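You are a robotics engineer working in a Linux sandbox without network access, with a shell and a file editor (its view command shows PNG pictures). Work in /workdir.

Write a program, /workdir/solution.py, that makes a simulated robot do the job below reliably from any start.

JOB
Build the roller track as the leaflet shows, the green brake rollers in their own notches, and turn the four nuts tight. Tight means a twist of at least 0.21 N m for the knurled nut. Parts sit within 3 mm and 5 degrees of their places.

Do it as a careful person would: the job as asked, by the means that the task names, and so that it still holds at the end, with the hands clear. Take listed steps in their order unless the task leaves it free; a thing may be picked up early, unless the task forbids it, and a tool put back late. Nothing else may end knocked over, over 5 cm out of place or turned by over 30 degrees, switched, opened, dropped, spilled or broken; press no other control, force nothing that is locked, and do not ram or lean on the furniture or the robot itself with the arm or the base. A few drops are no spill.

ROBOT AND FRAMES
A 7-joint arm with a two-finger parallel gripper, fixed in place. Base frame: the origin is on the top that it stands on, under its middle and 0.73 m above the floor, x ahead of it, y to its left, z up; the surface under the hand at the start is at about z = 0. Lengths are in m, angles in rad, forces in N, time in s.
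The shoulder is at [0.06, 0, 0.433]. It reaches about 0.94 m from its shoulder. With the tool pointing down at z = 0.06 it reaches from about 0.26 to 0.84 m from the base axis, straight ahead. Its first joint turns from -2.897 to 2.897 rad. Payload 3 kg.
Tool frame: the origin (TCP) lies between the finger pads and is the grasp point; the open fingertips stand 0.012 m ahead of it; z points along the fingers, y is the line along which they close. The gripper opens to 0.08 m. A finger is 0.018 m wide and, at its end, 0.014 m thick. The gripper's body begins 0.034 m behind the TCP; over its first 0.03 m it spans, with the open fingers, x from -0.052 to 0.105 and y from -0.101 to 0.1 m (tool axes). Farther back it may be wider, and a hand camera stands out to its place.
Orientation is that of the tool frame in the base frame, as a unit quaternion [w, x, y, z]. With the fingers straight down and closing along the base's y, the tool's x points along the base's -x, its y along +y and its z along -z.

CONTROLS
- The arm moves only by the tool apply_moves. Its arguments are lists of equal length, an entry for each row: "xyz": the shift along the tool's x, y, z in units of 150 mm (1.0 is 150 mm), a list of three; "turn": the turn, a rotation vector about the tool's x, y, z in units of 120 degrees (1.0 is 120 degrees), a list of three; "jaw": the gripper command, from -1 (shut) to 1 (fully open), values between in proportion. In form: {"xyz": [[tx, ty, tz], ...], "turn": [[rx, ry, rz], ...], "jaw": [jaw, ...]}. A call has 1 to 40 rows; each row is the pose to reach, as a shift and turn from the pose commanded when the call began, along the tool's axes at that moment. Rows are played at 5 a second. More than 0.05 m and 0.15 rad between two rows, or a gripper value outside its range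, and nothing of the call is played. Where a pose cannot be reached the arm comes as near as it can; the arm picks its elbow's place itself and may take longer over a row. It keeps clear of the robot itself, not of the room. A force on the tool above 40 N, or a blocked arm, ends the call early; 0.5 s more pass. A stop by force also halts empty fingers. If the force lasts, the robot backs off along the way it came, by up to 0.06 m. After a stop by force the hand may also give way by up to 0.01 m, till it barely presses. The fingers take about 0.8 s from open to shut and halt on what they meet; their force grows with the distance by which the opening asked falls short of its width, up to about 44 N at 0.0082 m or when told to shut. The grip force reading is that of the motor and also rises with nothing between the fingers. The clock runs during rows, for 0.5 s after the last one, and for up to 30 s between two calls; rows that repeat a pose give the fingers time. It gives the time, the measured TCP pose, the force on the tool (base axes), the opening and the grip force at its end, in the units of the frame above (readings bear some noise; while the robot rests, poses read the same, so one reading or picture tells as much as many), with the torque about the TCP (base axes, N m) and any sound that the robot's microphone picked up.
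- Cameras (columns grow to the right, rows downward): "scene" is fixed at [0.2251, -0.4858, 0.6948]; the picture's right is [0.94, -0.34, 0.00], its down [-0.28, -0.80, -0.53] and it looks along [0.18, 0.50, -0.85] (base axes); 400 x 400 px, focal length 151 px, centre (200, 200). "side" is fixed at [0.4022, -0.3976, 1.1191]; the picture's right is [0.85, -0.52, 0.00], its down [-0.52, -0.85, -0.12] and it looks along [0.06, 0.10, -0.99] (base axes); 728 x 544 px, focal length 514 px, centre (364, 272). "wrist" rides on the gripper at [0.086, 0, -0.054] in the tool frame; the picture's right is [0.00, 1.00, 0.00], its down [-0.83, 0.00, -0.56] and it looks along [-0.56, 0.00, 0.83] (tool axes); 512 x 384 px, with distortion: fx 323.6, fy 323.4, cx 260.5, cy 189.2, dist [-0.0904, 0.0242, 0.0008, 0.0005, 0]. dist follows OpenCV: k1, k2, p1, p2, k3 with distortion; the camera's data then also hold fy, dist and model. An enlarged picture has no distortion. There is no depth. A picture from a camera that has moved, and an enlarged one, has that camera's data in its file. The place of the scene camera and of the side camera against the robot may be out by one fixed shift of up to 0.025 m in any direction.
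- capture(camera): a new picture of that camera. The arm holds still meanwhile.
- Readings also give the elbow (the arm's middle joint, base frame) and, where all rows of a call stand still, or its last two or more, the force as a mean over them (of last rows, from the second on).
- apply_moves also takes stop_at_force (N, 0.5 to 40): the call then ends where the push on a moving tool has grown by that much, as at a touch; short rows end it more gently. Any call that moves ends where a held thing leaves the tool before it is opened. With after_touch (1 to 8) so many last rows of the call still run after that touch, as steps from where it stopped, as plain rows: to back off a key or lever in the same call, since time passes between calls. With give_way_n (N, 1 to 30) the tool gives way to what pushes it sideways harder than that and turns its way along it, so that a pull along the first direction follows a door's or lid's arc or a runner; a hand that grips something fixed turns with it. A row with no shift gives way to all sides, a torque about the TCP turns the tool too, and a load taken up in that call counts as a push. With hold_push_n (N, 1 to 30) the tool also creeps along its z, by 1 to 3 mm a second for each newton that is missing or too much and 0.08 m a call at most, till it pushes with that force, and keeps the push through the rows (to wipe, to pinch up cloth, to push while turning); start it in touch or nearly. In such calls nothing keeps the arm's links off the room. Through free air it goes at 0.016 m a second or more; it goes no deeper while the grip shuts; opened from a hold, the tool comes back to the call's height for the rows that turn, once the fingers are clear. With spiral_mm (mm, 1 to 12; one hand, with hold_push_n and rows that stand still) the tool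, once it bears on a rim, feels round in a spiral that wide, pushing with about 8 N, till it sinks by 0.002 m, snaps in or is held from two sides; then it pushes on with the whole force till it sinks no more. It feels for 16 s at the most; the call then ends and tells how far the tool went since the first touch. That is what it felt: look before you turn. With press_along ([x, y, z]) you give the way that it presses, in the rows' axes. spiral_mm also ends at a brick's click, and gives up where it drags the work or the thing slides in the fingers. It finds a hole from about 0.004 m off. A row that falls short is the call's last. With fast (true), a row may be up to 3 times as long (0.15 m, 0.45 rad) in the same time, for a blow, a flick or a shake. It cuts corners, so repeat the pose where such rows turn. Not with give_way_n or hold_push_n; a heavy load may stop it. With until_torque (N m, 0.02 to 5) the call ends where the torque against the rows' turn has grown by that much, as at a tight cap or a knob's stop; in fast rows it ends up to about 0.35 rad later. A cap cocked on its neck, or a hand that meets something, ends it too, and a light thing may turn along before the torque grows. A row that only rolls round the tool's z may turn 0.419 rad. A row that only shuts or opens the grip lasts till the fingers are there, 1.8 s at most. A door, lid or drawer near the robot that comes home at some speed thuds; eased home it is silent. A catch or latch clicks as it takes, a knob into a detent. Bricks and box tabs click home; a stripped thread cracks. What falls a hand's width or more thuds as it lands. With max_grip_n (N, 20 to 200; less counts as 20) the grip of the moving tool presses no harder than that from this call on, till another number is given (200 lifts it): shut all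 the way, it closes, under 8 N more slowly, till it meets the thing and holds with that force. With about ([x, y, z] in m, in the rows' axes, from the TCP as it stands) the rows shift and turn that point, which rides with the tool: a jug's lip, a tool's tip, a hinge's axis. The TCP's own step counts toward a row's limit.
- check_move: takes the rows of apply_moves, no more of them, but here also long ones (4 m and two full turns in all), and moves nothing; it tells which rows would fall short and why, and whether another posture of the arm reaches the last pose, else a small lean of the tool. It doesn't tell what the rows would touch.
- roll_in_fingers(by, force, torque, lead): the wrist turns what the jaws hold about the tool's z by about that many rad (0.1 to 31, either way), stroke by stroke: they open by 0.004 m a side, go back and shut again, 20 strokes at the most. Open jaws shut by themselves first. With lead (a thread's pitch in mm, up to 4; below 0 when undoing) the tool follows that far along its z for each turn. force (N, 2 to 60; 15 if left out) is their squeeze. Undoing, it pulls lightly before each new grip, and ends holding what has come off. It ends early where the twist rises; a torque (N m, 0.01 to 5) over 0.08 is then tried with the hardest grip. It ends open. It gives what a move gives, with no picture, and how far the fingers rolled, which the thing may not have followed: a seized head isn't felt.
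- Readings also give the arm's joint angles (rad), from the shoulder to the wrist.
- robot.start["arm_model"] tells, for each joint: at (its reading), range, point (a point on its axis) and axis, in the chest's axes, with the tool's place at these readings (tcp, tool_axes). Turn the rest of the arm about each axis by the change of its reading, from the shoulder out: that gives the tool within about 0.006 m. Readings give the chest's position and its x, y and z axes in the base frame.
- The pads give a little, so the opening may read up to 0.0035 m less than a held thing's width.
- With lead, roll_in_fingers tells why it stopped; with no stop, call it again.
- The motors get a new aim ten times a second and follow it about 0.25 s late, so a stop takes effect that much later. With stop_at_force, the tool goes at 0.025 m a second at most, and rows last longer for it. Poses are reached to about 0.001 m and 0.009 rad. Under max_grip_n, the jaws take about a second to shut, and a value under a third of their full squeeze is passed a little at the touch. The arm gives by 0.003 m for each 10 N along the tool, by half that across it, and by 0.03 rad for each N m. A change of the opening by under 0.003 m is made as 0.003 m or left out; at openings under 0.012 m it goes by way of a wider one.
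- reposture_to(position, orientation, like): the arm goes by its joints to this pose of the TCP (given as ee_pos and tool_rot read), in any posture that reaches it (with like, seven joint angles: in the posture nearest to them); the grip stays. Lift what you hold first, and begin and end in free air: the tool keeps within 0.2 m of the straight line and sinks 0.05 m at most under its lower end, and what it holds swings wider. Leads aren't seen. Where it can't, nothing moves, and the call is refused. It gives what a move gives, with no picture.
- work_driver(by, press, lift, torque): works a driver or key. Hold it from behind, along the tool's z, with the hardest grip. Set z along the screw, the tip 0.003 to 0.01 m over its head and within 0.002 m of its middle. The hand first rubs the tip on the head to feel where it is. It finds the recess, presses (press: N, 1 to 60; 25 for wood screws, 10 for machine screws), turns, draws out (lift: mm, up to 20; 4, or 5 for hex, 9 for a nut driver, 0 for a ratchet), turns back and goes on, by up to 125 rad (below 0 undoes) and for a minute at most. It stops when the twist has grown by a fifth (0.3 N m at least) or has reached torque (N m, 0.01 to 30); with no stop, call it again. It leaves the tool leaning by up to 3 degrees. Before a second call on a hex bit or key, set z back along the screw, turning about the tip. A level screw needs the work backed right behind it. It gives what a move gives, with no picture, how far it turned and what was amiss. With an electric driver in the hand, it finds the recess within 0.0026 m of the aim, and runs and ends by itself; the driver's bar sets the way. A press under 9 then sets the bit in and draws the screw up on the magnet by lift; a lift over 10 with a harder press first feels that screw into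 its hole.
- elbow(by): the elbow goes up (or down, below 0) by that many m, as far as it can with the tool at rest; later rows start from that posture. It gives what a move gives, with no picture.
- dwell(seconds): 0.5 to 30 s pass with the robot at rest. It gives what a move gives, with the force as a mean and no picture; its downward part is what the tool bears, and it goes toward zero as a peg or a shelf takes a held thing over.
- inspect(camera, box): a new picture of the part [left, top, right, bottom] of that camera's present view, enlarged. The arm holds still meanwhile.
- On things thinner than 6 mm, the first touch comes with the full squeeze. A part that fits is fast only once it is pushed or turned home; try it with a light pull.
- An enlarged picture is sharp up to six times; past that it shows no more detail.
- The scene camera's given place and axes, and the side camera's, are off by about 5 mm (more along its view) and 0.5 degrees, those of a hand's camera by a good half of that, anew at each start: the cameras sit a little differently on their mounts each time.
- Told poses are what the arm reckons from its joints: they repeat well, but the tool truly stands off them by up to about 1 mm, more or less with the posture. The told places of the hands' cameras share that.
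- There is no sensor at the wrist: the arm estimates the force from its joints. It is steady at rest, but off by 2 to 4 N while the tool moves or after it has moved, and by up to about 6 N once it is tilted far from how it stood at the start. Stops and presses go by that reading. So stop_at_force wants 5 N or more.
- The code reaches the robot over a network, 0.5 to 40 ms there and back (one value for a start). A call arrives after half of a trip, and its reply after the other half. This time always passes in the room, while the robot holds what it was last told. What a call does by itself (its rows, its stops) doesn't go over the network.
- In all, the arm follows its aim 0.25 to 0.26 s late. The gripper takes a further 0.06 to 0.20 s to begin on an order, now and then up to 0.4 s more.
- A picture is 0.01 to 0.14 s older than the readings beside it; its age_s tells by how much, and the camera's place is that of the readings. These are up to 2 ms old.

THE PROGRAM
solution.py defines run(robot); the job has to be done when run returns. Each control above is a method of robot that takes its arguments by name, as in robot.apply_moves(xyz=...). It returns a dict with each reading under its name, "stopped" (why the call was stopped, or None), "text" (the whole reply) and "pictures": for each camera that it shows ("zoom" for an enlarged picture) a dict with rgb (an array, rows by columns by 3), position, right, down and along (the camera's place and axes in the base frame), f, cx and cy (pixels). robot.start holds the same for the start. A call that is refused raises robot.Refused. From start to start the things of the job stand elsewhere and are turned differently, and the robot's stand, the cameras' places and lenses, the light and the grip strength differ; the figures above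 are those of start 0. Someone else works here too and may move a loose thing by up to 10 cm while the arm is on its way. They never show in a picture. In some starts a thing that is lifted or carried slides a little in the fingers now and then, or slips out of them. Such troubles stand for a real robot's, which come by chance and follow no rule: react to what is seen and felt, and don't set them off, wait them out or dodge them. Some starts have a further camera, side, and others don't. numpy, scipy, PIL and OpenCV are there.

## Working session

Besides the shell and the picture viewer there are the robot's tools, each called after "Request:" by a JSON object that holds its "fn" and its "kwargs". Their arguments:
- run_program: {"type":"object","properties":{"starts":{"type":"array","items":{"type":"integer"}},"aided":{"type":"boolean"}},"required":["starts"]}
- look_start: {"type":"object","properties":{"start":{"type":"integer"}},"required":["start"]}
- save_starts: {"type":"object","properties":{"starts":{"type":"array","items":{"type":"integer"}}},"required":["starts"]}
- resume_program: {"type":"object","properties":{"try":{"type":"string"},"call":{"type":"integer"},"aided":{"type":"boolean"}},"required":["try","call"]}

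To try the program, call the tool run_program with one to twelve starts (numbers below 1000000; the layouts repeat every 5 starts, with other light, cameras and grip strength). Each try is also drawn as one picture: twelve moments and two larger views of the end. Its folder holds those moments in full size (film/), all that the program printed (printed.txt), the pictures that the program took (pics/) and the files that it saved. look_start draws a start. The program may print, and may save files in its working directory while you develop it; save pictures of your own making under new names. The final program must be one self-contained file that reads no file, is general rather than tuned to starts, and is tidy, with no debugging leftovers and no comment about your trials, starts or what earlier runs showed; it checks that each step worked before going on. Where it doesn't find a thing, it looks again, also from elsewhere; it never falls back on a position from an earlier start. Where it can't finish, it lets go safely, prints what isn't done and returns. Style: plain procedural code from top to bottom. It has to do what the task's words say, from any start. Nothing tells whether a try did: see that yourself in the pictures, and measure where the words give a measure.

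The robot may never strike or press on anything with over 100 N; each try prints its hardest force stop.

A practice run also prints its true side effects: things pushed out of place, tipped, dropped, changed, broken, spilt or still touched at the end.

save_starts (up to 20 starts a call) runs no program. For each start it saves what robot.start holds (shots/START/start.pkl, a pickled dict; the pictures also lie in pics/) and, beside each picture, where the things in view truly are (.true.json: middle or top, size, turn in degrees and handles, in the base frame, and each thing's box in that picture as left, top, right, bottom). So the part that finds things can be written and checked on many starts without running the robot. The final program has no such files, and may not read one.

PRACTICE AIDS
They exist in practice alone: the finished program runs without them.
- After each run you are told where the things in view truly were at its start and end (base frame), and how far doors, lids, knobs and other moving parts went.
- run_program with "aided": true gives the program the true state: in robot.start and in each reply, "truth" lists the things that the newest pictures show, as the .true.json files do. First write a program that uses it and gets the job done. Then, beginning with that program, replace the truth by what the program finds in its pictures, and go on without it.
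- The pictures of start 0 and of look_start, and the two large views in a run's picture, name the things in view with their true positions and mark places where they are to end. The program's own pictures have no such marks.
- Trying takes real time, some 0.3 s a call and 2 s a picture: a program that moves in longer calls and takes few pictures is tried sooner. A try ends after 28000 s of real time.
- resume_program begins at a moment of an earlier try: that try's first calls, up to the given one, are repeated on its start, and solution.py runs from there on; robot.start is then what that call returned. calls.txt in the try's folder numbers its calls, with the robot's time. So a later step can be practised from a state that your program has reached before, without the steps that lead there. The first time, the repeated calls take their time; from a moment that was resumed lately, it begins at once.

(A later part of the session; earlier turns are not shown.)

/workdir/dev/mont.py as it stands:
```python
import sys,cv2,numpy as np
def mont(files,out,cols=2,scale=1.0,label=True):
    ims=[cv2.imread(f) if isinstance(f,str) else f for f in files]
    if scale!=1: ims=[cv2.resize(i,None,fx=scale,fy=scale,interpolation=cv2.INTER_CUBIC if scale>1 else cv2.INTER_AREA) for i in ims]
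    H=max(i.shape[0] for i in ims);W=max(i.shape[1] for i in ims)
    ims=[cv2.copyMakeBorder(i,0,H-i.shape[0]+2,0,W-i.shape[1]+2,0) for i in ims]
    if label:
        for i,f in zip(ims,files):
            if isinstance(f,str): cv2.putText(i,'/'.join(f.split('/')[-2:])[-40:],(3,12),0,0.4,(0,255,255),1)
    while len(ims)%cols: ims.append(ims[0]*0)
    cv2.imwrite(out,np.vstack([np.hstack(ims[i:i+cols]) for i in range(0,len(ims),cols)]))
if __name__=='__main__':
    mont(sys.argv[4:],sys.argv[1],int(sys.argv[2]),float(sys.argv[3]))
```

```bash
cd /workdir; cat dev/vis.py dev/mot.py dev/fit0.py dev/e7.py
```

```text
import itertools
import cv2
import numpy as np
from scipy.optimize import least_squares
from scipy.spatial.transform import Rotation

def pose(p=(0, 0, 0), turn=(0, 0, 0)):
    T = np.eye(4)
    T[:3, :3] = Rotation.from_rotvec(turn).as_matrix()
    T[:3, 3] = p
    return T
def flat(x, y, yaw=0.0, z=0.0):
    return pose((x, y, z), (0, 0, yaw))
def apply(T, points):
    return np.asarray(points, float) @ T[:3, :3].T + T[:3, 3]
inv = np.linalg.inv
def box(x, y, z, bevel=0.0):
    corners = np.array(list(itertools.product(x, y, z)), float)
    if not bevel:
        return corners
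    inward = np.sign(corners.mean(0) - corners) * bevel
    return np.vstack([corners + inward * keep for keep in 1 - np.eye(3)])
def drum(radius, ends, axis=2, sides=48):
    a = np.linspace(0, 2 * np.pi, sides, endpoint=False)
    rings = [np.c_[radius * np.cos(a), radius * np.sin(a), np.full(sides, e)] for e in ends]
    return np.roll(np.vstack(rings), axis + 1, axis=1)
def pixels(view, local):
    return view['f'] * local[..., :2] / local[..., 2:] + view['centre']
def silhouette(view, to_camera, solid):
    depth = apply(to_camera, solid)[:, 2] - 0.015
    front = depth > 0
    if not front.any():
        return None
    if not front.all():
        a, b = solid[front][:, None], solid[~front][None]
        share = (depth[front][:, None] / (depth[front][:, None] - depth[~front][None]))[..., None]
        solid = np.vstack([solid[front], (a + (b - a) * share).reshape(-1, 3)])
    uv = pixels(view, apply(to_camera, solid))
    order = cv2.convexHull(uv.astype(np.float32), returnPoints=False)[:, 0]
    return solid[order], uv[order]
def cover(view, T, solids):
    mask = np.zeros(view['rgb'].shape[:2], np.uint8)
    to_camera = inv(view['camera']) @ T
    for solid in solids:
        hull = silhouette(view, to_camera, solid)
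        if hull is not None:
            cv2.fillConvexPoly(mask, np.round(hull[1] * 8).astype(np.int32), 1, shift=3)
    return mask
def outline(view, T, solids, spacing=6):
    to_camera = inv(view['camera']) @ T
    points, ahead, owner = [np.zeros((0, 3))], [np.zeros((0, 3))], [np.zeros(0, int)]
    for i, solid in enumerate(solids):
        hull = silhouette(view, to_camera, solid)
        if hull is None:
            continue
        corners, uv = (np.vstack([h, h[:1]]) for h in hull)
        depth = apply(to_camera, corners)[:, 2]
        run = np.r_[0, np.cumsum(np.linalg.norm(np.diff(uv, axis=0), axis=1))]
        s = np.arange(spacing / 2, run[-1], spacing)
        k = np.searchsorted(run, s) - 1
        t = (s - run[k]) / (run[k + 1] - run[k])
        t = t * depth[k] / (t * depth[k] + (1 - t) * depth[k + 1])
        side = corners[k + 1] - corners[k]
        points.append(corners[k] + side * t[:, None])
        ahead.append(side / np.linalg.norm(side, axis=1, keepdims=True))
        owner.append(np.full(len(s), i))
    points, ahead, owner = np.vstack(points), np.vstack(ahead), np.concatenate(owner)
    uv = pixels(view, apply(to_camera, points))
    along = pixels(view, apply(to_camera, points + 1e-4 * ahead)) - uv
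    along /= np.linalg.norm(along, axis=1, keepdims=True)
    return points, uv, np.c_[along[:, 1], -along[:, 0]], owner
def sample(image, uv, mode=cv2.INTER_LINEAR, outside=0):
    uv = uv.astype(np.float32)
    return cv2.remap(image, uv[..., 0], uv[..., 1], mode, borderMode=cv2.BORDER_CONSTANT, borderValue=outside)
now = {}
def note(reply):
    now['reply'] = reply
    w, x, y, z = reply['tool_rot']
    now['tool'] = pose(reply['ee_pos'], Rotation.from_quat([x, y, z, w]).as_rotvec())
    now['width'] = reply['width']
    return reply
def hand(p, yaw, tilt=0.0, lean=0.0):
    T = pose(p)
    T[:3, :3] = Rotation.from_euler('ZYX', [yaw, tilt, lean]).as_matrix() @ np.diag([-1.0, 1.0, -1.0])
    return T
def shifted(T, by):
    return pose(by) @ T
def difference(A, B):
    D = inv(A) @ B
    return D[:3, 3], Rotation.from_matrix(D[:3, :3]).as_rotvec()
def rows_through(start, stations, step):
    rows, last = [], start
    for T in stations:
        shift, turn = difference(last, T)
        n = max(1, int(np.ceil(max(np.linalg.norm(shift) / step, np.linalg.norm(turn) / 0.13))))
        rows += [last @ pose(shift * k / n, turn * k / n) for k in range(1, n + 1)]
        last = T
    return rows
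def as_rows(start, rows):
    parts = [difference(start, T) for T in rows]
    return dict(xyz=[(s / 0.15).tolist() for s, _ in parts], turn=[(t / np.radians(120)).tolist() for _, t in parts], jaw=[now['jaw']] * len(rows))
def move(robot, *stations, step=0.04, **options):
    start = now['tool']
    rows = rows_through(start, stations, step)
    while rows:
        reply = note(robot.apply_moves(**as_rows(start, rows[:40]), **options))
        if reply['stopped']:
            break
        start, rows = rows[:40][-1], rows[40:]
    return reply
def shift(robot, by, **options):
    return move(robot, shifted(now['tool'], by), **options)
def settle(robot, T, within=0.0006):
    for attempt in range(6):
        off, turn = difference(now['tool'], T)
        if np.hypot(*off[:2]) < within + attempt * 0.00006 and abs(off[2]) < 0.001 and np.abs(turn).max() < 0.005 + attempt * 0.0005:
            return True
        move(robot, now['tool'] @ pose(off, turn * (np.abs(turn) > 0.004)))
    return False
def jaws(robot, width, **options):
    now['jaw'] = float(np.clip(width / 0.04 - 1, -1, 1))
    return move(robot, now['tool'], **options)
def show(tag):
    r = now['reply']
    print(tag, r['clock'], np.round(np.array(r['ee_pos']) * 1e3, 1), r['tool_rot'], 'F', r['ft_force'], 'M', r['torque'], 'w', r['width'], r['gripper_force'], r['stopped'] or '', [l for l in r['text'].split('\n') if l.split(':')[0] not in ('clock','ee_pos','tool_rot','ft_force','torque','width','gripper_force','joint angles','elbow','chest position','chest axes',"joints allow a turn about the tool's z of")] or '')
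def snap(robot, name, box=(0, 0, 512, 384), camera='wrist'):
    import pickle
    r = robot.inspect(camera=camera, box=list(box)); pic = r['pictures']['zoom']
    cv2.imwrite(name + '.png', pic['rgb'][..., ::-1]); pickle.dump(dict(pic, state={k: v for k, v in now['reply'].items() if k != 'pictures'}), open(name + '.pkl', 'wb'))
    return r
import sys,glob,pickle;sys.path.insert(0,'/workdir/dev')
from vis import *
from base import quat_R
np.set_printoptions(precision=4,suppress=True,linewidth=170)
def load(f):
    p=pickle.load(open(f,'rb'));T=np.eye(4)
    u,_,vt=np.linalg.svd(np.c_[p['right'],p['down'],p['along']]);T[:3,:3]=u@vt;T[:3,3]=p['position']
    st=p['state'];H=np.eye(4);H[:3,:3]=quat_R(st['tool_rot']);H[:3,3]=st['ee_pos']
    return dict(rgb=cv2.GaussianBlur(p['rgb'].astype(np.float32),(0,0),0.6),told=T,camera=T,f=p['f'],centre=np.array([p['cx'],p['cy']])-0.5,tool=H,width=st['width'],name=f)
def fingers(w):
    return [box((-.012,.012),(s*(w/2-.001),s*(w/2+.017)),(-.012,.014)) for s in(-1,1)]+[box((-.013,.013),(s*(w/2+.003),s*(w/2+.032)),(-.045,-.006)) for s in(-1,1)]
def edges(view,T,solids,score,reach,hide=(),least=0.15):
    X,uv,n,own=outline(view,T,solids)
    H,W=view['rgb'].shape[:2]
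    ok=(uv>6).all(1)&(uv<[W-7,H-7]).all(1);X,uv,n,own=X[ok],uv[ok],n[ok],own[ok]
    if not len(X): return X,uv,n,own,0
    m=cover(view,T,solids);hm=cover(view,view['tool'],fingers(view['width']))
    for Th,s in hide: hm|=cover(view,Th,s)
    t=np.c_[-n[:,1],n[:,0]]
    probe=np.stack([uv+n*a+t*b for a in (2.5,5) for b in(-3,0,3)],1)
    ok=(sample(m,probe,cv2.INTER_NEAREST)==0).all(1)&(sample(cv2.dilate(hm,np.ones((9,9),np.uint8)),uv[:,None],cv2.INTER_NEAREST)[:,0]==0)
    X,uv,n,t,own=X[ok],uv[ok],n[ok],t[ok],own[ok]
    if not len(X): return X,uv,n,own,0
    r=int(reach)+5;s=np.arange(-r,r+1)
    line=uv[:,None]+n[:,None]*s[None,:,None]
    prof=np.mean([sample(view['rgb'],np.clip(line+t[:,None]*b,0,[W-1,H-1])) for b in(-2,0,2)],0)
    sc=np.log(prof+6)@np.array(score)
    g=(sc[:,3:-7]+sc[:,4:-6]-sc[:,6:-4]-sc[:,7:-3])/2
    k=np.argmax(g*(1-0.4*(s[5:-5]/(r-5))**2),1);rows=np.arange(len(k))[:,None]
    win=prof[rows,k[:,None]+np.arange(11)]
    a,b=win[:,1:3].mean(1),win[:,8:10].mean(1)
    al=np.einsum('nkc,nc->nk',win[:,3:8]-b[:,None],a-b)/(((a-b)**2).sum(1)[:,None]+1e-6)
    off=s[5:-5][k]-2.5+al.sum(1)
    ok=(g[rows[:,0],k]>least)&(np.abs(al.sum(1)-2.5)<1.5)
    return X[ok],(uv+n*off[:,None])[ok],n[ok],own[ok],len(X)
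def draw(view,T,solids,m=None):
    im=np.ascontiguousarray(np.clip(view['rgb'][...,::-1],0,255).astype(np.uint8))
    for s in solids:
        h=silhouette(view,inv(view['camera'])@T,s)
        if h is not None: cv2.polylines(im,[np.round(h[1]*8).astype(np.int32)],True,(0,255,0),1,cv2.LINE_AA,3)
    if m is not None:
        for u in m: cv2.circle(im,tuple(np.round(u*8).astype(int)),6,(0,0,255),-1,cv2.LINE_AA,3)
    return im
def run(robot):
    note(robot.start); now['jaw'] = 1
    H = np.pi / 2
    F = flat(.4745, -.2047, 0)
    move(robot, shifted(now['tool'], [0, 0, .01]), hand([.45, -.3, .38], 0), hand([.3, -.25, .15], H))
    jaws(robot, .033)
    # roller
    move(robot, hand([.213, -.208, .07], H)); settle(robot, hand([.213, -.208, .05], H)); show('over')
    shift(robot, [0, 0, -.022], step=.003, stop_at_force=10); show('down')
    jaws(robot, 0); show('grip'); shift(robot, [0, 0, .07]); show('lift'); snap(robot, 'r_hand')
    P = apply(F, [-.1594, 0, .039])
    move(robot, hand(P + [0, 0, .06], H)); settle(robot, hand(P + [0, 0, .017], H)); show('over'); snap(robot, 'r_over')
    shift(robot, [0, 0, -.02], step=.001, stop_at_force=8); show('down'); snap(robot, 'r_in')
    jaws(robot, .031); show('open'); shift(robot, [0, 0, .08]); show('up'); snap(robot, 'r_done')
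    # rail
    move(robot, hand([.331, -.405, .12], np.radians(6)))
    jaws(robot, .034)
    settle(robot, hand([.331, -.405, .04], np.radians(6))); shift(robot, [0, 0, -.0215], step=.003, stop_at_force=10); show('down')
    jaws(robot, 0); show('grip'); shift(robot, [0, 0, .1]); show('lift'); snap(robot, 'g_hand')
    P = apply(F, [0, -.081, .046 + .0185])
    move(robot, hand(P + [0, 0, .055], 0), step=.03); settle(robot, hand(P + [0, 0, .034], 0)); show('over'); snap(robot, 'g_over')
    snap(robot, 'g_side', (200, 100, 500, 325), 'side')
    shift(robot, [0, 0, -.036], step=.001, stop_at_force=8); show('down'); snap(robot, 'g_in')
    snap(robot, 'g_side2', (200, 100, 500, 325), 'side')
    jaws(robot, .03); show('open'); shift(robot, [0, 0, .08]); show('up')
    # nut
    move(robot, hand([.2, -.36, .15], H / 2), hand([.08, -.354, .08], H)); jaws(robot, .04)
    settle(robot, hand([.08, -.354, .035], H)); snap(robot, 'n_before'); shift(robot, [0, 0, -.02], step=.003, stop_at_force=10); show('down')
    jaws(robot, 0); show('grip'); shift(robot, [0, 0, .09]); show('lift'); snap(robot, 'n_hand'); snap(robot, 'n_handz', (176, 256, 346, 384))
    P = apply(F, [-.186, -.081, .076 + .015])
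    move(robot, hand(P + [0, 0, .02], H)); settle(robot, hand(P + [0, 0, .004], H)); show('over'); snap(robot, 'n_over', (176, 226, 346, 354))
    shift(robot, [0, 0, -.014], step=.0007, stop_at_force=6); show('down'); snap(robot, 'n_in', (176, 226, 346, 354))
    for k in range(5):
        note(robot.roll_in_fingers(by=12, force=20, torque=0.3, lead=1.0)); show('roll'); print(now['reply']['joint angles']); snap(robot, f'n_roll{k}', (176, 226, 346, 354))
    shift(robot, [0, 0, .08])
```

View /workdir/start0/pics/000_side.png

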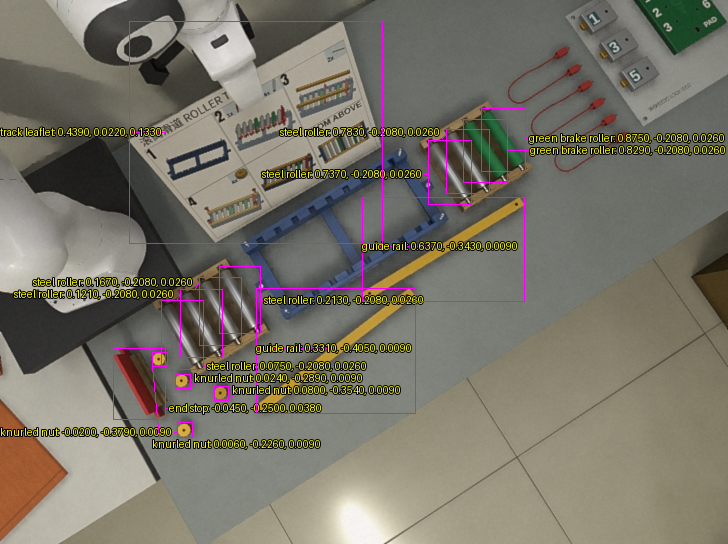

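```bash
cd /workdir; cat dev/t2.py dev/t4.py dev/kin.py dev/base.py; ls runs/009_start0 runs/003_start0 shots/0 shots/0/pics; cat runs/009_start0/printed.txt | cut -c1-330
```

```text
exec(open('t.py').read().split('for reach')[0])
x=pickle.load(open('x0.pkl','rb'))
for v in V[::3]:
    M=inv(v['tool'])@v['told']
    print(v['name'][-9:],(v['told'][:3,3]-apply(v['tool'],[.086,0,-.054]))*1e3,Rotation.from_matrix(M[:3,:3]).as_euler('ZYX'),v['f'],v['centre'])
T=flat(*x[:4]);obs=[];g=x[10:].copy()
for v in V:
    v['camera']=v['told']@pose(x[4:7],x[7:10])
    X,m,n,own,N=edges(v,T,model(g),(-1,0,1),4);obs.append((X,m,n,jac(X,own,g)))
Mr=Rotation.from_matrix([(inv(v['tool'])@v['told'])[:3,:3] for v in V]).mean().as_matrix();print(Mr)
for mode in ['told','tool']:
  for free in [[0,0,0,0],[1,1,1,0],[1,1,1,1]]:
    def res(x):
        T=flat(*x[:4]);out=[];e=x[-4:]*free
        for v,(X,m,n,J) in zip(V,obs):
            C=v['told'].copy()
            if mode=='tool': C[:3,3]=v['tool'][:3,3]+C[:3,:3]@Mr.T@[.086,0,-.054]
            P=apply(inv(C@pose(x[4:7],x[7:10]))@T,X+J@(x[10:-4]-g))
            out.append((((pixels(dict(v,f=v['f']*(1+e[3])),P)+e[:2]*1e3-m)*n).sum(1)+e[2]*1e3)*P[:,2]/v['f']*1e3)
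        return np.concatenate(out)
    r=least_squares(res,np.r_[x,0,0,0,0],loss='cauchy',f_scale=.3,x_scale=1e-3)
    print(mode,free,r.x[:4],r.x[4:10]*1e3,r.x[-4:]*1e3,np.median(np.abs(r.fun)).round(3),r.cost.round(1));print('   ',dict(zip(names,(r.x[10:]*1e3).round(2).tolist())))
from fit0 import *
from mont import mont
x=pickle.load(open('x0.pkl','rb'))
def ld(n):
    v=load('/workdir/runs/'+n+'.pkl');v['camera']=v['told']@pose(x[4:7],x[7:10]);v['camera'][:3,3]+=[.0009,-.0004,.0004];return v
def fitdims(V,model,g,score,names,reaches=(14,8,5,4),hide=(),prior=30,least=.15):
    g=np.array(g,float);g0=g.copy()
    for reach in reaches:
        obs=[];S=model(g)
        for v in V:
            X,m,n,own,N=edges(v,np.eye(4),S,score,reach,hide,least)
            J=np.zeros((len(X),3,len(g)))
            for k in range(len(g)):
                d=g.copy();d[k]+=1e-4;S2=model(d)
                for i in range(len(S)):
                    lo,hi=S[i].min(0),S[i].max(0);dl,dh=(S2[i].min(0)-lo)/1e-4,(S2[i].max(0)-hi)/1e-4
                    w=(X[own==i]-lo)/(hi-lo);J[own==i,:,k]=dl*(1-w)+dh*w
            obs.append((X,m,n,J))
        def res(y):
            out=[(y-g0)*prior]
            for v,(X,m,n,J) in zip(V,obs):
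                P=apply(inv(v['camera']),X+J@(y-g));out.append(((pixels(v,P)-m)*n).sum(1)*P[:,2]/v['f']*1e3)
            return np.concatenate(out)
        r=least_squares(res,g,loss='cauchy',f_scale=reach/10,x_scale=1e-3);g=r.x
    print(dict(zip(names.split(),(g*1e3).round(1).tolist())),np.median(np.abs(r.fun)).round(2),len(r.fun))
    return [draw(v,np.eye(4),model(g),o[1]) for v,o in zip(V,obs)]
if __name__=='__main__':
    a='004_start0/';b='007_start0/'
    out=[]
    V=[ld(a+k) for k in['stop_z0','stop2_z0','stand_z0']]
    out+=fitdims(V,lambda g:[box((g[0]-g[2],g[0]+g[2]),(g[1]-g[3],g[1]+g[3]),(.005,g[4]),.0005),box((g[0]-g[2],g[0]+g[2]),(g[1]-g[5],g[1]+g[5]),(g[7],g[6]),.0005)],[-.045,-.25,.004,.067,.071,.0815,.035,.005],(1,-1,0),'x y t half top ear eartop bot',hide=[(np.eye(4),[box((-.06,-.03),(-.305,-.195),(0,.025))])])
    V=[ld(a+k) for k in['trayB_z0','trayB_z1']]+[ld(b+k) for k in ['v02_a','v11_a']]
    out+=fitdims(V,lambda g:[drum(g[0],(g[2]-g[1],g[2]+g[1]),1)+[xx+g[3],0,g[4]] for xx in(.737,.783,.829)]+[drum(g[5],(g[2]-g[6],g[2]+g[6]),1)+[xx+g[3],0,g[4]] for xx in(.737,.783,.829)],[.013,.067,-.208,0,.026,.004,.081],(-1,0,1),'r half y dx z ra la')
    V=[ld(b+k) for k in ['v02_a','v11_a','v00_a','v09_a','v08_a']]
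    out+=fitdims(V,lambda g:[box((g[0],g[1]),(g[2]+s*g[3],g[2]+s*g[4]),(0,g[5])) for s in(-1,1)]+[box((g[0],g[1]),(g[2]-.08,g[2]+.08),(0,g[6]))],[.714,.898,-.208,.07,.09,.03,.006],(1,0,-1),'x0 x1 y yi yo h floor',hide=[(np.eye(4),[box((.72,.89),(-.275,-.141),(.013,.039))])])[:2]
    mont(out,'/workdir/v/a.png',3)
import numpy as np, pickle
from scipy.spatial.transform import Rotation as Rot
from scipy.optimize import least_squares
s=pickle.load(open('/workdir/shots/0/start.pkl','rb'))
M=s['arm_model']; CH=np.array(s['chest position'])
AT=np.array(M['at']);PT=np.array(M['point'])+CH;AX=np.array(M['axis']);AX/=np.linalg.norm(AX,axis=1)[:,None]
RNG=np.array(M['range']);TCP=np.array(M['tcp'])+CH;TR=np.array(M['tool_axes']).T
def fk(q,all=False):
    R=np.eye(3);t=np.zeros(3);pts=[]
    Rs=Rot.from_rotvec(AX*(np.array(q)-AT)[:,None]).as_matrix()
    for i in range(7):
        pts.append(R@PT[i]+t)
        t=t+R@(PT[i]-Rs[i]@PT[i]);R=R@Rs[i]
    if all: return R@TCP+t,R@TR,np.array(pts)
    return R@TCP+t,R@TR
def ik(p,R,q0,w=1e-3):
    q0=np.clip(q0,RNG[:,0]+1e-3,RNG[:,1]-1e-3)
    def f(q):
        a,B=fk(q);return np.r_[a-p,0.3*Rot.from_matrix(R.T@B).as_rotvec(),w*(q-q0)]
    r=least_squares(f,q0,bounds=(RNG[:,0],RNG[:,1]))
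    return r.x,np.linalg.norm(r.fun[:6])
import numpy as np, cv2, pickle, os, time
from scipy.spatial.transform import Rotation as Rot

def quat_R(q):
    return Rot.from_quat([q[1], q[2], q[3], q[0]]).as_matrix()
def R_quat(R):
    q = Rot.from_matrix(R).as_quat(); return [float(q[3]), float(q[0]), float(q[1]), float(q[2])]
DOWN = np.array([[-1., 0, 0], [0, 1, 0], [0, 0, -1]])
def tool_R(yaw, tilt=0.0):
    # yaw: direction (base) the camera looks toward; tilt>0 leans the fingers back so the camera looks more straight down
    return Rot.from_euler('z', yaw).as_matrix() @ Rot.from_euler('y', tilt).as_matrix() @ DOWN
S = {}
def note(r):
    S['r'] = r; S['p'] = np.array(r['ee_pos'], float); S['R'] = quat_R(r['tool_rot']); return r
def rows_to(p, R, step=0.045, astep=0.14):
    d = S['R'].T @ (np.array(p) - S['p']); w = Rot.from_matrix(S['R'].T @ R).as_rotvec()
    n = max(1, int(np.ceil(max(np.linalg.norm(d) / step, np.linalg.norm(w) / astep))))
    return [list(d * k / n / 0.15) for k in range(1, n + 1)], [list(w * k / n / np.radians(120)) for k in range(1, n + 1)]
def go(robot, p, R, jaw=None, step=0.045, **kw):
    if jaw is not None: S['jaw'] = jaw
    while True:
        x, t = rows_to(p, R, step)
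        r = note(robot.apply_moves(xyz=x[:40], turn=t[:40], jaw=[S.get('jaw', 1)] * len(x[:40]), **kw))
        if len(x) <= 40 or r['stopped']: return r
def save(name, pic):
    cv2.imwrite(name + '.png', pic['rgb'][..., ::-1])
    pickle.dump(dict(pic, state={k: v for k, v in S['r'].items() if k != 'pictures'}), open(name + '.pkl', 'wb'))
def brief(r):
    return ' '.join(f"{k}={r.get(k)}" for k in ['clock','ee_pos','tool_rot','ft_force','torque','width','gripper_force','joint angles','stopped'])
CAM = np.array([0.086, 0, -0.054]); CAMAX = np.array([-0.562, 0, 0.827])
def look_pose(target, dist, yaw, tilt):
    R = tool_R(yaw, tilt)
    return np.array(target) - R @ CAMAX * dist - R @ CAM, R
def project(pic, P):
    d = np.array(P, float) - pic['position']
    z = d @ pic['along']; x = d @ pic['right'] / z; y = d @ pic['down'] / z
    if 'dist' in pic:
        k1, k2, p1, p2, _ = pic['dist']; r2 = x * x + y * y; g = 1 + k1 * r2 + k2 * r2 * r2
        x, y = x * g + 2 * p1 * x * y + p2 * (r2 + 2 * x * x), y * g + p1 * (r2 + 2 * y * y) + 2 * p2 * x * y
    return np.array([pic['f'] * x + pic['cx'], pic.get('fy', pic['f']) * y + pic['cy']]).T
def zoom_at(robot, name, pic, cam, P, mag):
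    u, v = project(pic, P); H, W = pic['rgb'].shape[:2]; w, h = W / mag / 2, H / mag / 2
    u = np.clip(u, w, W - w); v = np.clip(v, h, H - h)
    r = robot.inspect(camera=cam, box=[int(u - w), int(v - h), int(u + w), int(v + h)]); save(name, r['pictures']['zoom'])
def shot(robot, name, target, dist, yaw, tilt, zooms=(), via=False):
    p, R = look_pose(target, dist, yaw, tilt)
    r = go(robot, p, R); print(name, p.round(4), brief(r))
    pic = robot.capture(camera='wrist')['pictures']['wrist']; save(name, pic)
    for i, (P, mag) in enumerate(zooms): zoom_at(robot, f'{name}_z{i}', pic, 'wrist', P, mag)
runs/003_start0:
calls.txt
film
film.png
frame.pkl
frame.png
frame2.pkl
frame2.png
frame2_z0.pkl
frame2_z0.png
frame2_z1.pkl
frame2_z1.png
frame_z0.pkl
frame_z0.png
frame_z1.pkl
frame_z1.png
leaf.pkl
leaf.png
leaf_z0.pkl
leaf_z0.png
leaf_z1.pkl
leaf_z1.png
leaf_z2.pkl
leaf_z2.png
leaf_z3.pkl
leaf_z3.png
leaf_z4.pkl
leaf_z4.png
pics
printed.txt
solution.py
stop.pkl
stop.png
stop2.pkl
stop2.png
stop2_z0.pkl
stop2_z0.png
stop_z0.pkl
stop_z0.png
tray.pkl
tray.png
tray_z0.pkl
tray_z0.png

runs/009_start0:
calls.txt
film
film.png
g_hand.pkl
g_hand.png
g_in.pkl
g_in.png
g_over.pkl
g_over.png
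g_side.pkl
g_side.png
g_side2.pkl
g_side2.png
n_before.pkl
n_before.png
n_hand.pkl
n_hand.png
n_handz.pkl
n_handz.png
n_in.pkl
n_in.png
n_over.pkl
n_over.png
n_roll0.pkl
n_roll0.png
n_roll1.pkl
n_roll1.png
n_roll2.pkl
n_roll2.png
n_roll3.pkl
n_roll3.png
n_roll4.pkl
n_roll4.png
pics
printed.txt
r_done.pkl
r_done.png
r_hand.pkl
r_hand.png
r_in.pkl
r_in.png
r_over.pkl
r_over.png
solution.py

shots/0:
pics
start.pkl

shots/0/pics:
000_scene.json
000_scene.png
000_scene.true.json
000_side.json
000_side.png
000_side.true.json
000_wrist.json
000_wrist.png
000_wrist.true.json
over 8.4 [ 212.6 -208.3   49.6] [0.0, 0.708, -0.706, -0.001] F [-1.8, 1.4, -0.1] M [-0.01, -0.2, -0.09] w 0.033 0.0  
down 10.5 [ 212.2 -208.6   27.8] [0.001, 0.708, -0.706, -0.001] F [0.0, 1.0, 0.9] M [-0.04, 0.05, -0.04] w 0.033 0.0  
grip 11.4 [ 212.5 -208.6   27.8] [0.0, 0.708, -0.706, 0.0] F [0.6, 0.7, 0.9] M [-0.03, 0.04, -0.1] w 0.025 43.9  ['mean force: [0.61, 0.95, 1.45]']
lift 13.1 [ 213.1 -209.2   98. ] [0.001, 0.708, -0.706, -0.001] F [-1.2, 0.5, -1.7] M [0.02, -0.15, -0.21] w 0.025 43.9  
over 16.2 [ 315.5 -204.6   56.5] [0.001, -0.706, 0.708, -0.002] F [-0.5, 0.2, -1.0] M [0.02, 0.01, -0.06] w 0.025 44.0  
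down 21.0 [ 315.6 -204.    38.4] [0.0, -0.707, 0.707, -0.002] F [-0.5, 0.0, -1.5] M [0.03, -0.02, -0.12] w 0.025 44.2 stopped in row 20: the force on the tool changed by as much as was asked; the commanded pose now lies on the row's line, as far along as the tool got ["stopped in row 20: the force on the tool changed by as much 
open 22.5 [ 315.6 -204.1   38.3] [0.0, -0.707, 0.707, -0.002] F [-0.7, 0.3, -0.1] M [-0.04, -0.09, -0.13] w 0.031 0.0  ['mean force: [-0.62, 0.29, -0.18]']
up 23.8 [ 315.7 -204.   118.3] [-0.001, -0.706, 0.708, -0.002] F [0.6, -0.7, 0.1] M [0.25, 0.02, -0.18] w 0.031 0.0  
down 31.9 [ 330.6 -405.1   18.4] [-0.001, -0.054, 0.999, -0.001] F [-1.0, 0.4, 1.4] M [0.09, -0.06, -0.09] w 0.034 0.2  
grip 32.9 [ 330.6 -405.1   18.5] [0.0, -0.054, 0.999, -0.001] F [-0.7, 1.1, 2.9] M [0.03, 0.39, -0.22] w 0.0195 43.4  ['mean force: [-1.02, 0.46, 1.76]']
lift 34.7 [ 332.1 -405.   120.3] [-0.001, -0.054, 0.999, -0.001] F [-1.8, 0.3, -3.0] M [0.11, -0.18, -0.1] w 0.0195 44.3  
over 38.2 [ 474.  -285.9   98.1] [0.002, -0.002, 1.0, 0.002] F [-0.5, 0.0, -1.5] M [-0.03, -0.09, -0.07] w 0.0195 44.3  
down 46.4 [ 474.6 -285.3   63.8] [0.001, -0.002, 1.0, 0.002] F [-0.9, -0.4, 0.8] M [0.04, -0.08, -0.02] w 0.0195 44.1 stopped in row 36: the force on the tool changed by as much as was asked; the commanded pose now lies on the row's line, as far along as the tool got ["stopped in row 36: the force on the tool changed by as much 
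open 47.6 [ 474.7 -285.3   63.8] [0.001, -0.002, 1.0, 0.002] F [-0.7, -0.2, 1.6] M [0.09, -0.12, -0.15] w 0.0295 0.0  ['mean force: [-0.63, -0.13, 1.5]']
up 48.7 [ 474.4 -285.9  143.4] [0.001, -0.002, 1.0, 0.001] F [-0.6, -0.8, -0.1] M [0.17, -0.12, -0.1] w 0.0295 0.1  
down 56.2 [  79.6 -354.3   15.7] [0.001, 0.708, -0.706, 0.0] F [-1.1, -0.5, 0.8] M [0.22, -0.06, 0.03] w 0.0394 0.0  
grip 57.1 [  79.5 -354.3   15.7] [0.001, 0.708, -0.706, 0.0] F [-1.2, -0.1, 0.8] M [0.23, -0.08, 0.02] w 0.0266 43.7  ['mean force: [-1.19, -0.36, 0.75]']
lift 59.0 [  79.4 -354.3  104.8] [0.001, 0.708, -0.706, 0.0] F [-0.5, -0.5, -0.1] M [0.19, -0.03, -0.13] w 0.0266 44.2  
over 63.0 [ 288.7 -285.9   94.4] [0.001, 0.708, -0.706, 0.0] F [-2.2, 1.1, -1.3] M [-0.05, -0.06, 0.04] w 0.0266 44.5  
down 66.6 [ 289.3 -286.    84.7] [0.001, 0.708, -0.706, 0.0] F [-1.0, -0.1, 0.1] M [0.15, -0.15, -0.12] w 0.0262 44.4 stopped in row 15: the force on the tool changed by as much as was asked; the commanded pose now lies on the row's line, as far along as the tool got ["stopped in row 15: the force on the tool changed by as much 
roll 108.7 [ 289.3 -285.6   82.5] [-0.005, 0.48, 0.877, -0.001] F [-1.8, 0.5, -1.0] M [0.04, -0.09, -0.14] w 0.0417 0.0  ['mean force: [-1.69, 0.55, -1.0]', 'fingers rolled: 12.008', 'strokes: 5']
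[-0.581, 0.497, -0.099, 2.628, 1.014, 0.051, -0.681]
roll 151.6 [ 289.2 -285.5   80.1] [-0.007, 0.976, -0.217, -0.008] F [-0.3, 0.9, -0.8] M [0.03, -0.16, -0.08] w 0.0406 0.1  ['mean force: [-0.25, 0.93, -0.75]', 'fingers rolled: 12.008', 'strokes: 5']
[-0.185, 0.574, -0.443, 2.571, 1.321, 0.251, 1.695]
roll 202.5 [ 289.3 -285.7   78.5] [-0.01, 0.998, 0.061, -0.006] F [-1.9, 1.5, -0.2] M [-0.04, -0.27, -0.19] w 0.0408 0.0  ['mean force: [-1.84, 1.57, -0.05]', 'fingers rolled: 12.008', 'strokes: 5']
[-0.305, 0.55, -0.339, 2.578, 1.253, 0.194, 1.171]
roll 235.0 [ 289.5 -286.2   78.1] [-0.009, 0.519, 0.855, 0.003] F [-0.1, 0.8, -0.8] M [0.04, -0.07, -0.01] w 0.0405 0.1 the twist at the wrist rose to the torque asked for ['mean force: [-0.1, 1.14, -0.93]', 'fingers rolled: 2.164', 'strokes: 4', 'stopped: the twist at the wrist rose to the torque asked for']
[-0.696, 0.499, -0.024, 2.646, 0.813, 0.023, -0.442]
roll 247.6 [ 289.6 -286.2   77.9] [-0.008, 0.522, 0.853, 0.005] F [-1.0, -0.2, -0.5] M [0.11, -0.19, -0.14] w 0.0408 0.0 the twist at the wrist rose to the torque asked for ['mean force: [-1.04, -0.2, -0.38]', 'fingers rolled: 0.017', 'strokes: 2', 'stopped: the twist at the wrist rose to the torque asked for']
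[-0.71, 0.501, -0.014, 2.646, 0.815, 0.019, -0.438]
```

```bash
cd /workdir; python3 dev/mont.py v/a.png 3 1 runs/009_start0/r_hand.png runs/009_start0/r_over.png runs/009_start0/r_done.png runs/009_start0/g_hand.png runs/009_start0/g_over.png runs/009_start0/n_before.png runs/009_start0/n_handz.png runs/009_start0/n_over.png runs/009_start0/n_roll4.png; python3 dev/mont.py v/b.png 3 1 runs/003_start0/leaf.png runs/003_start0/leaf_z0.png runs/003_start0/leaf_z4.png runs/003_start0/frame.png runs/003_start0/stop.png runs/003_start0/tray.png; python3 dev/mont.py v/c.png 3 1.3 shots/[0-5]/pics/000_scene.png
```

```text
(no output)
```

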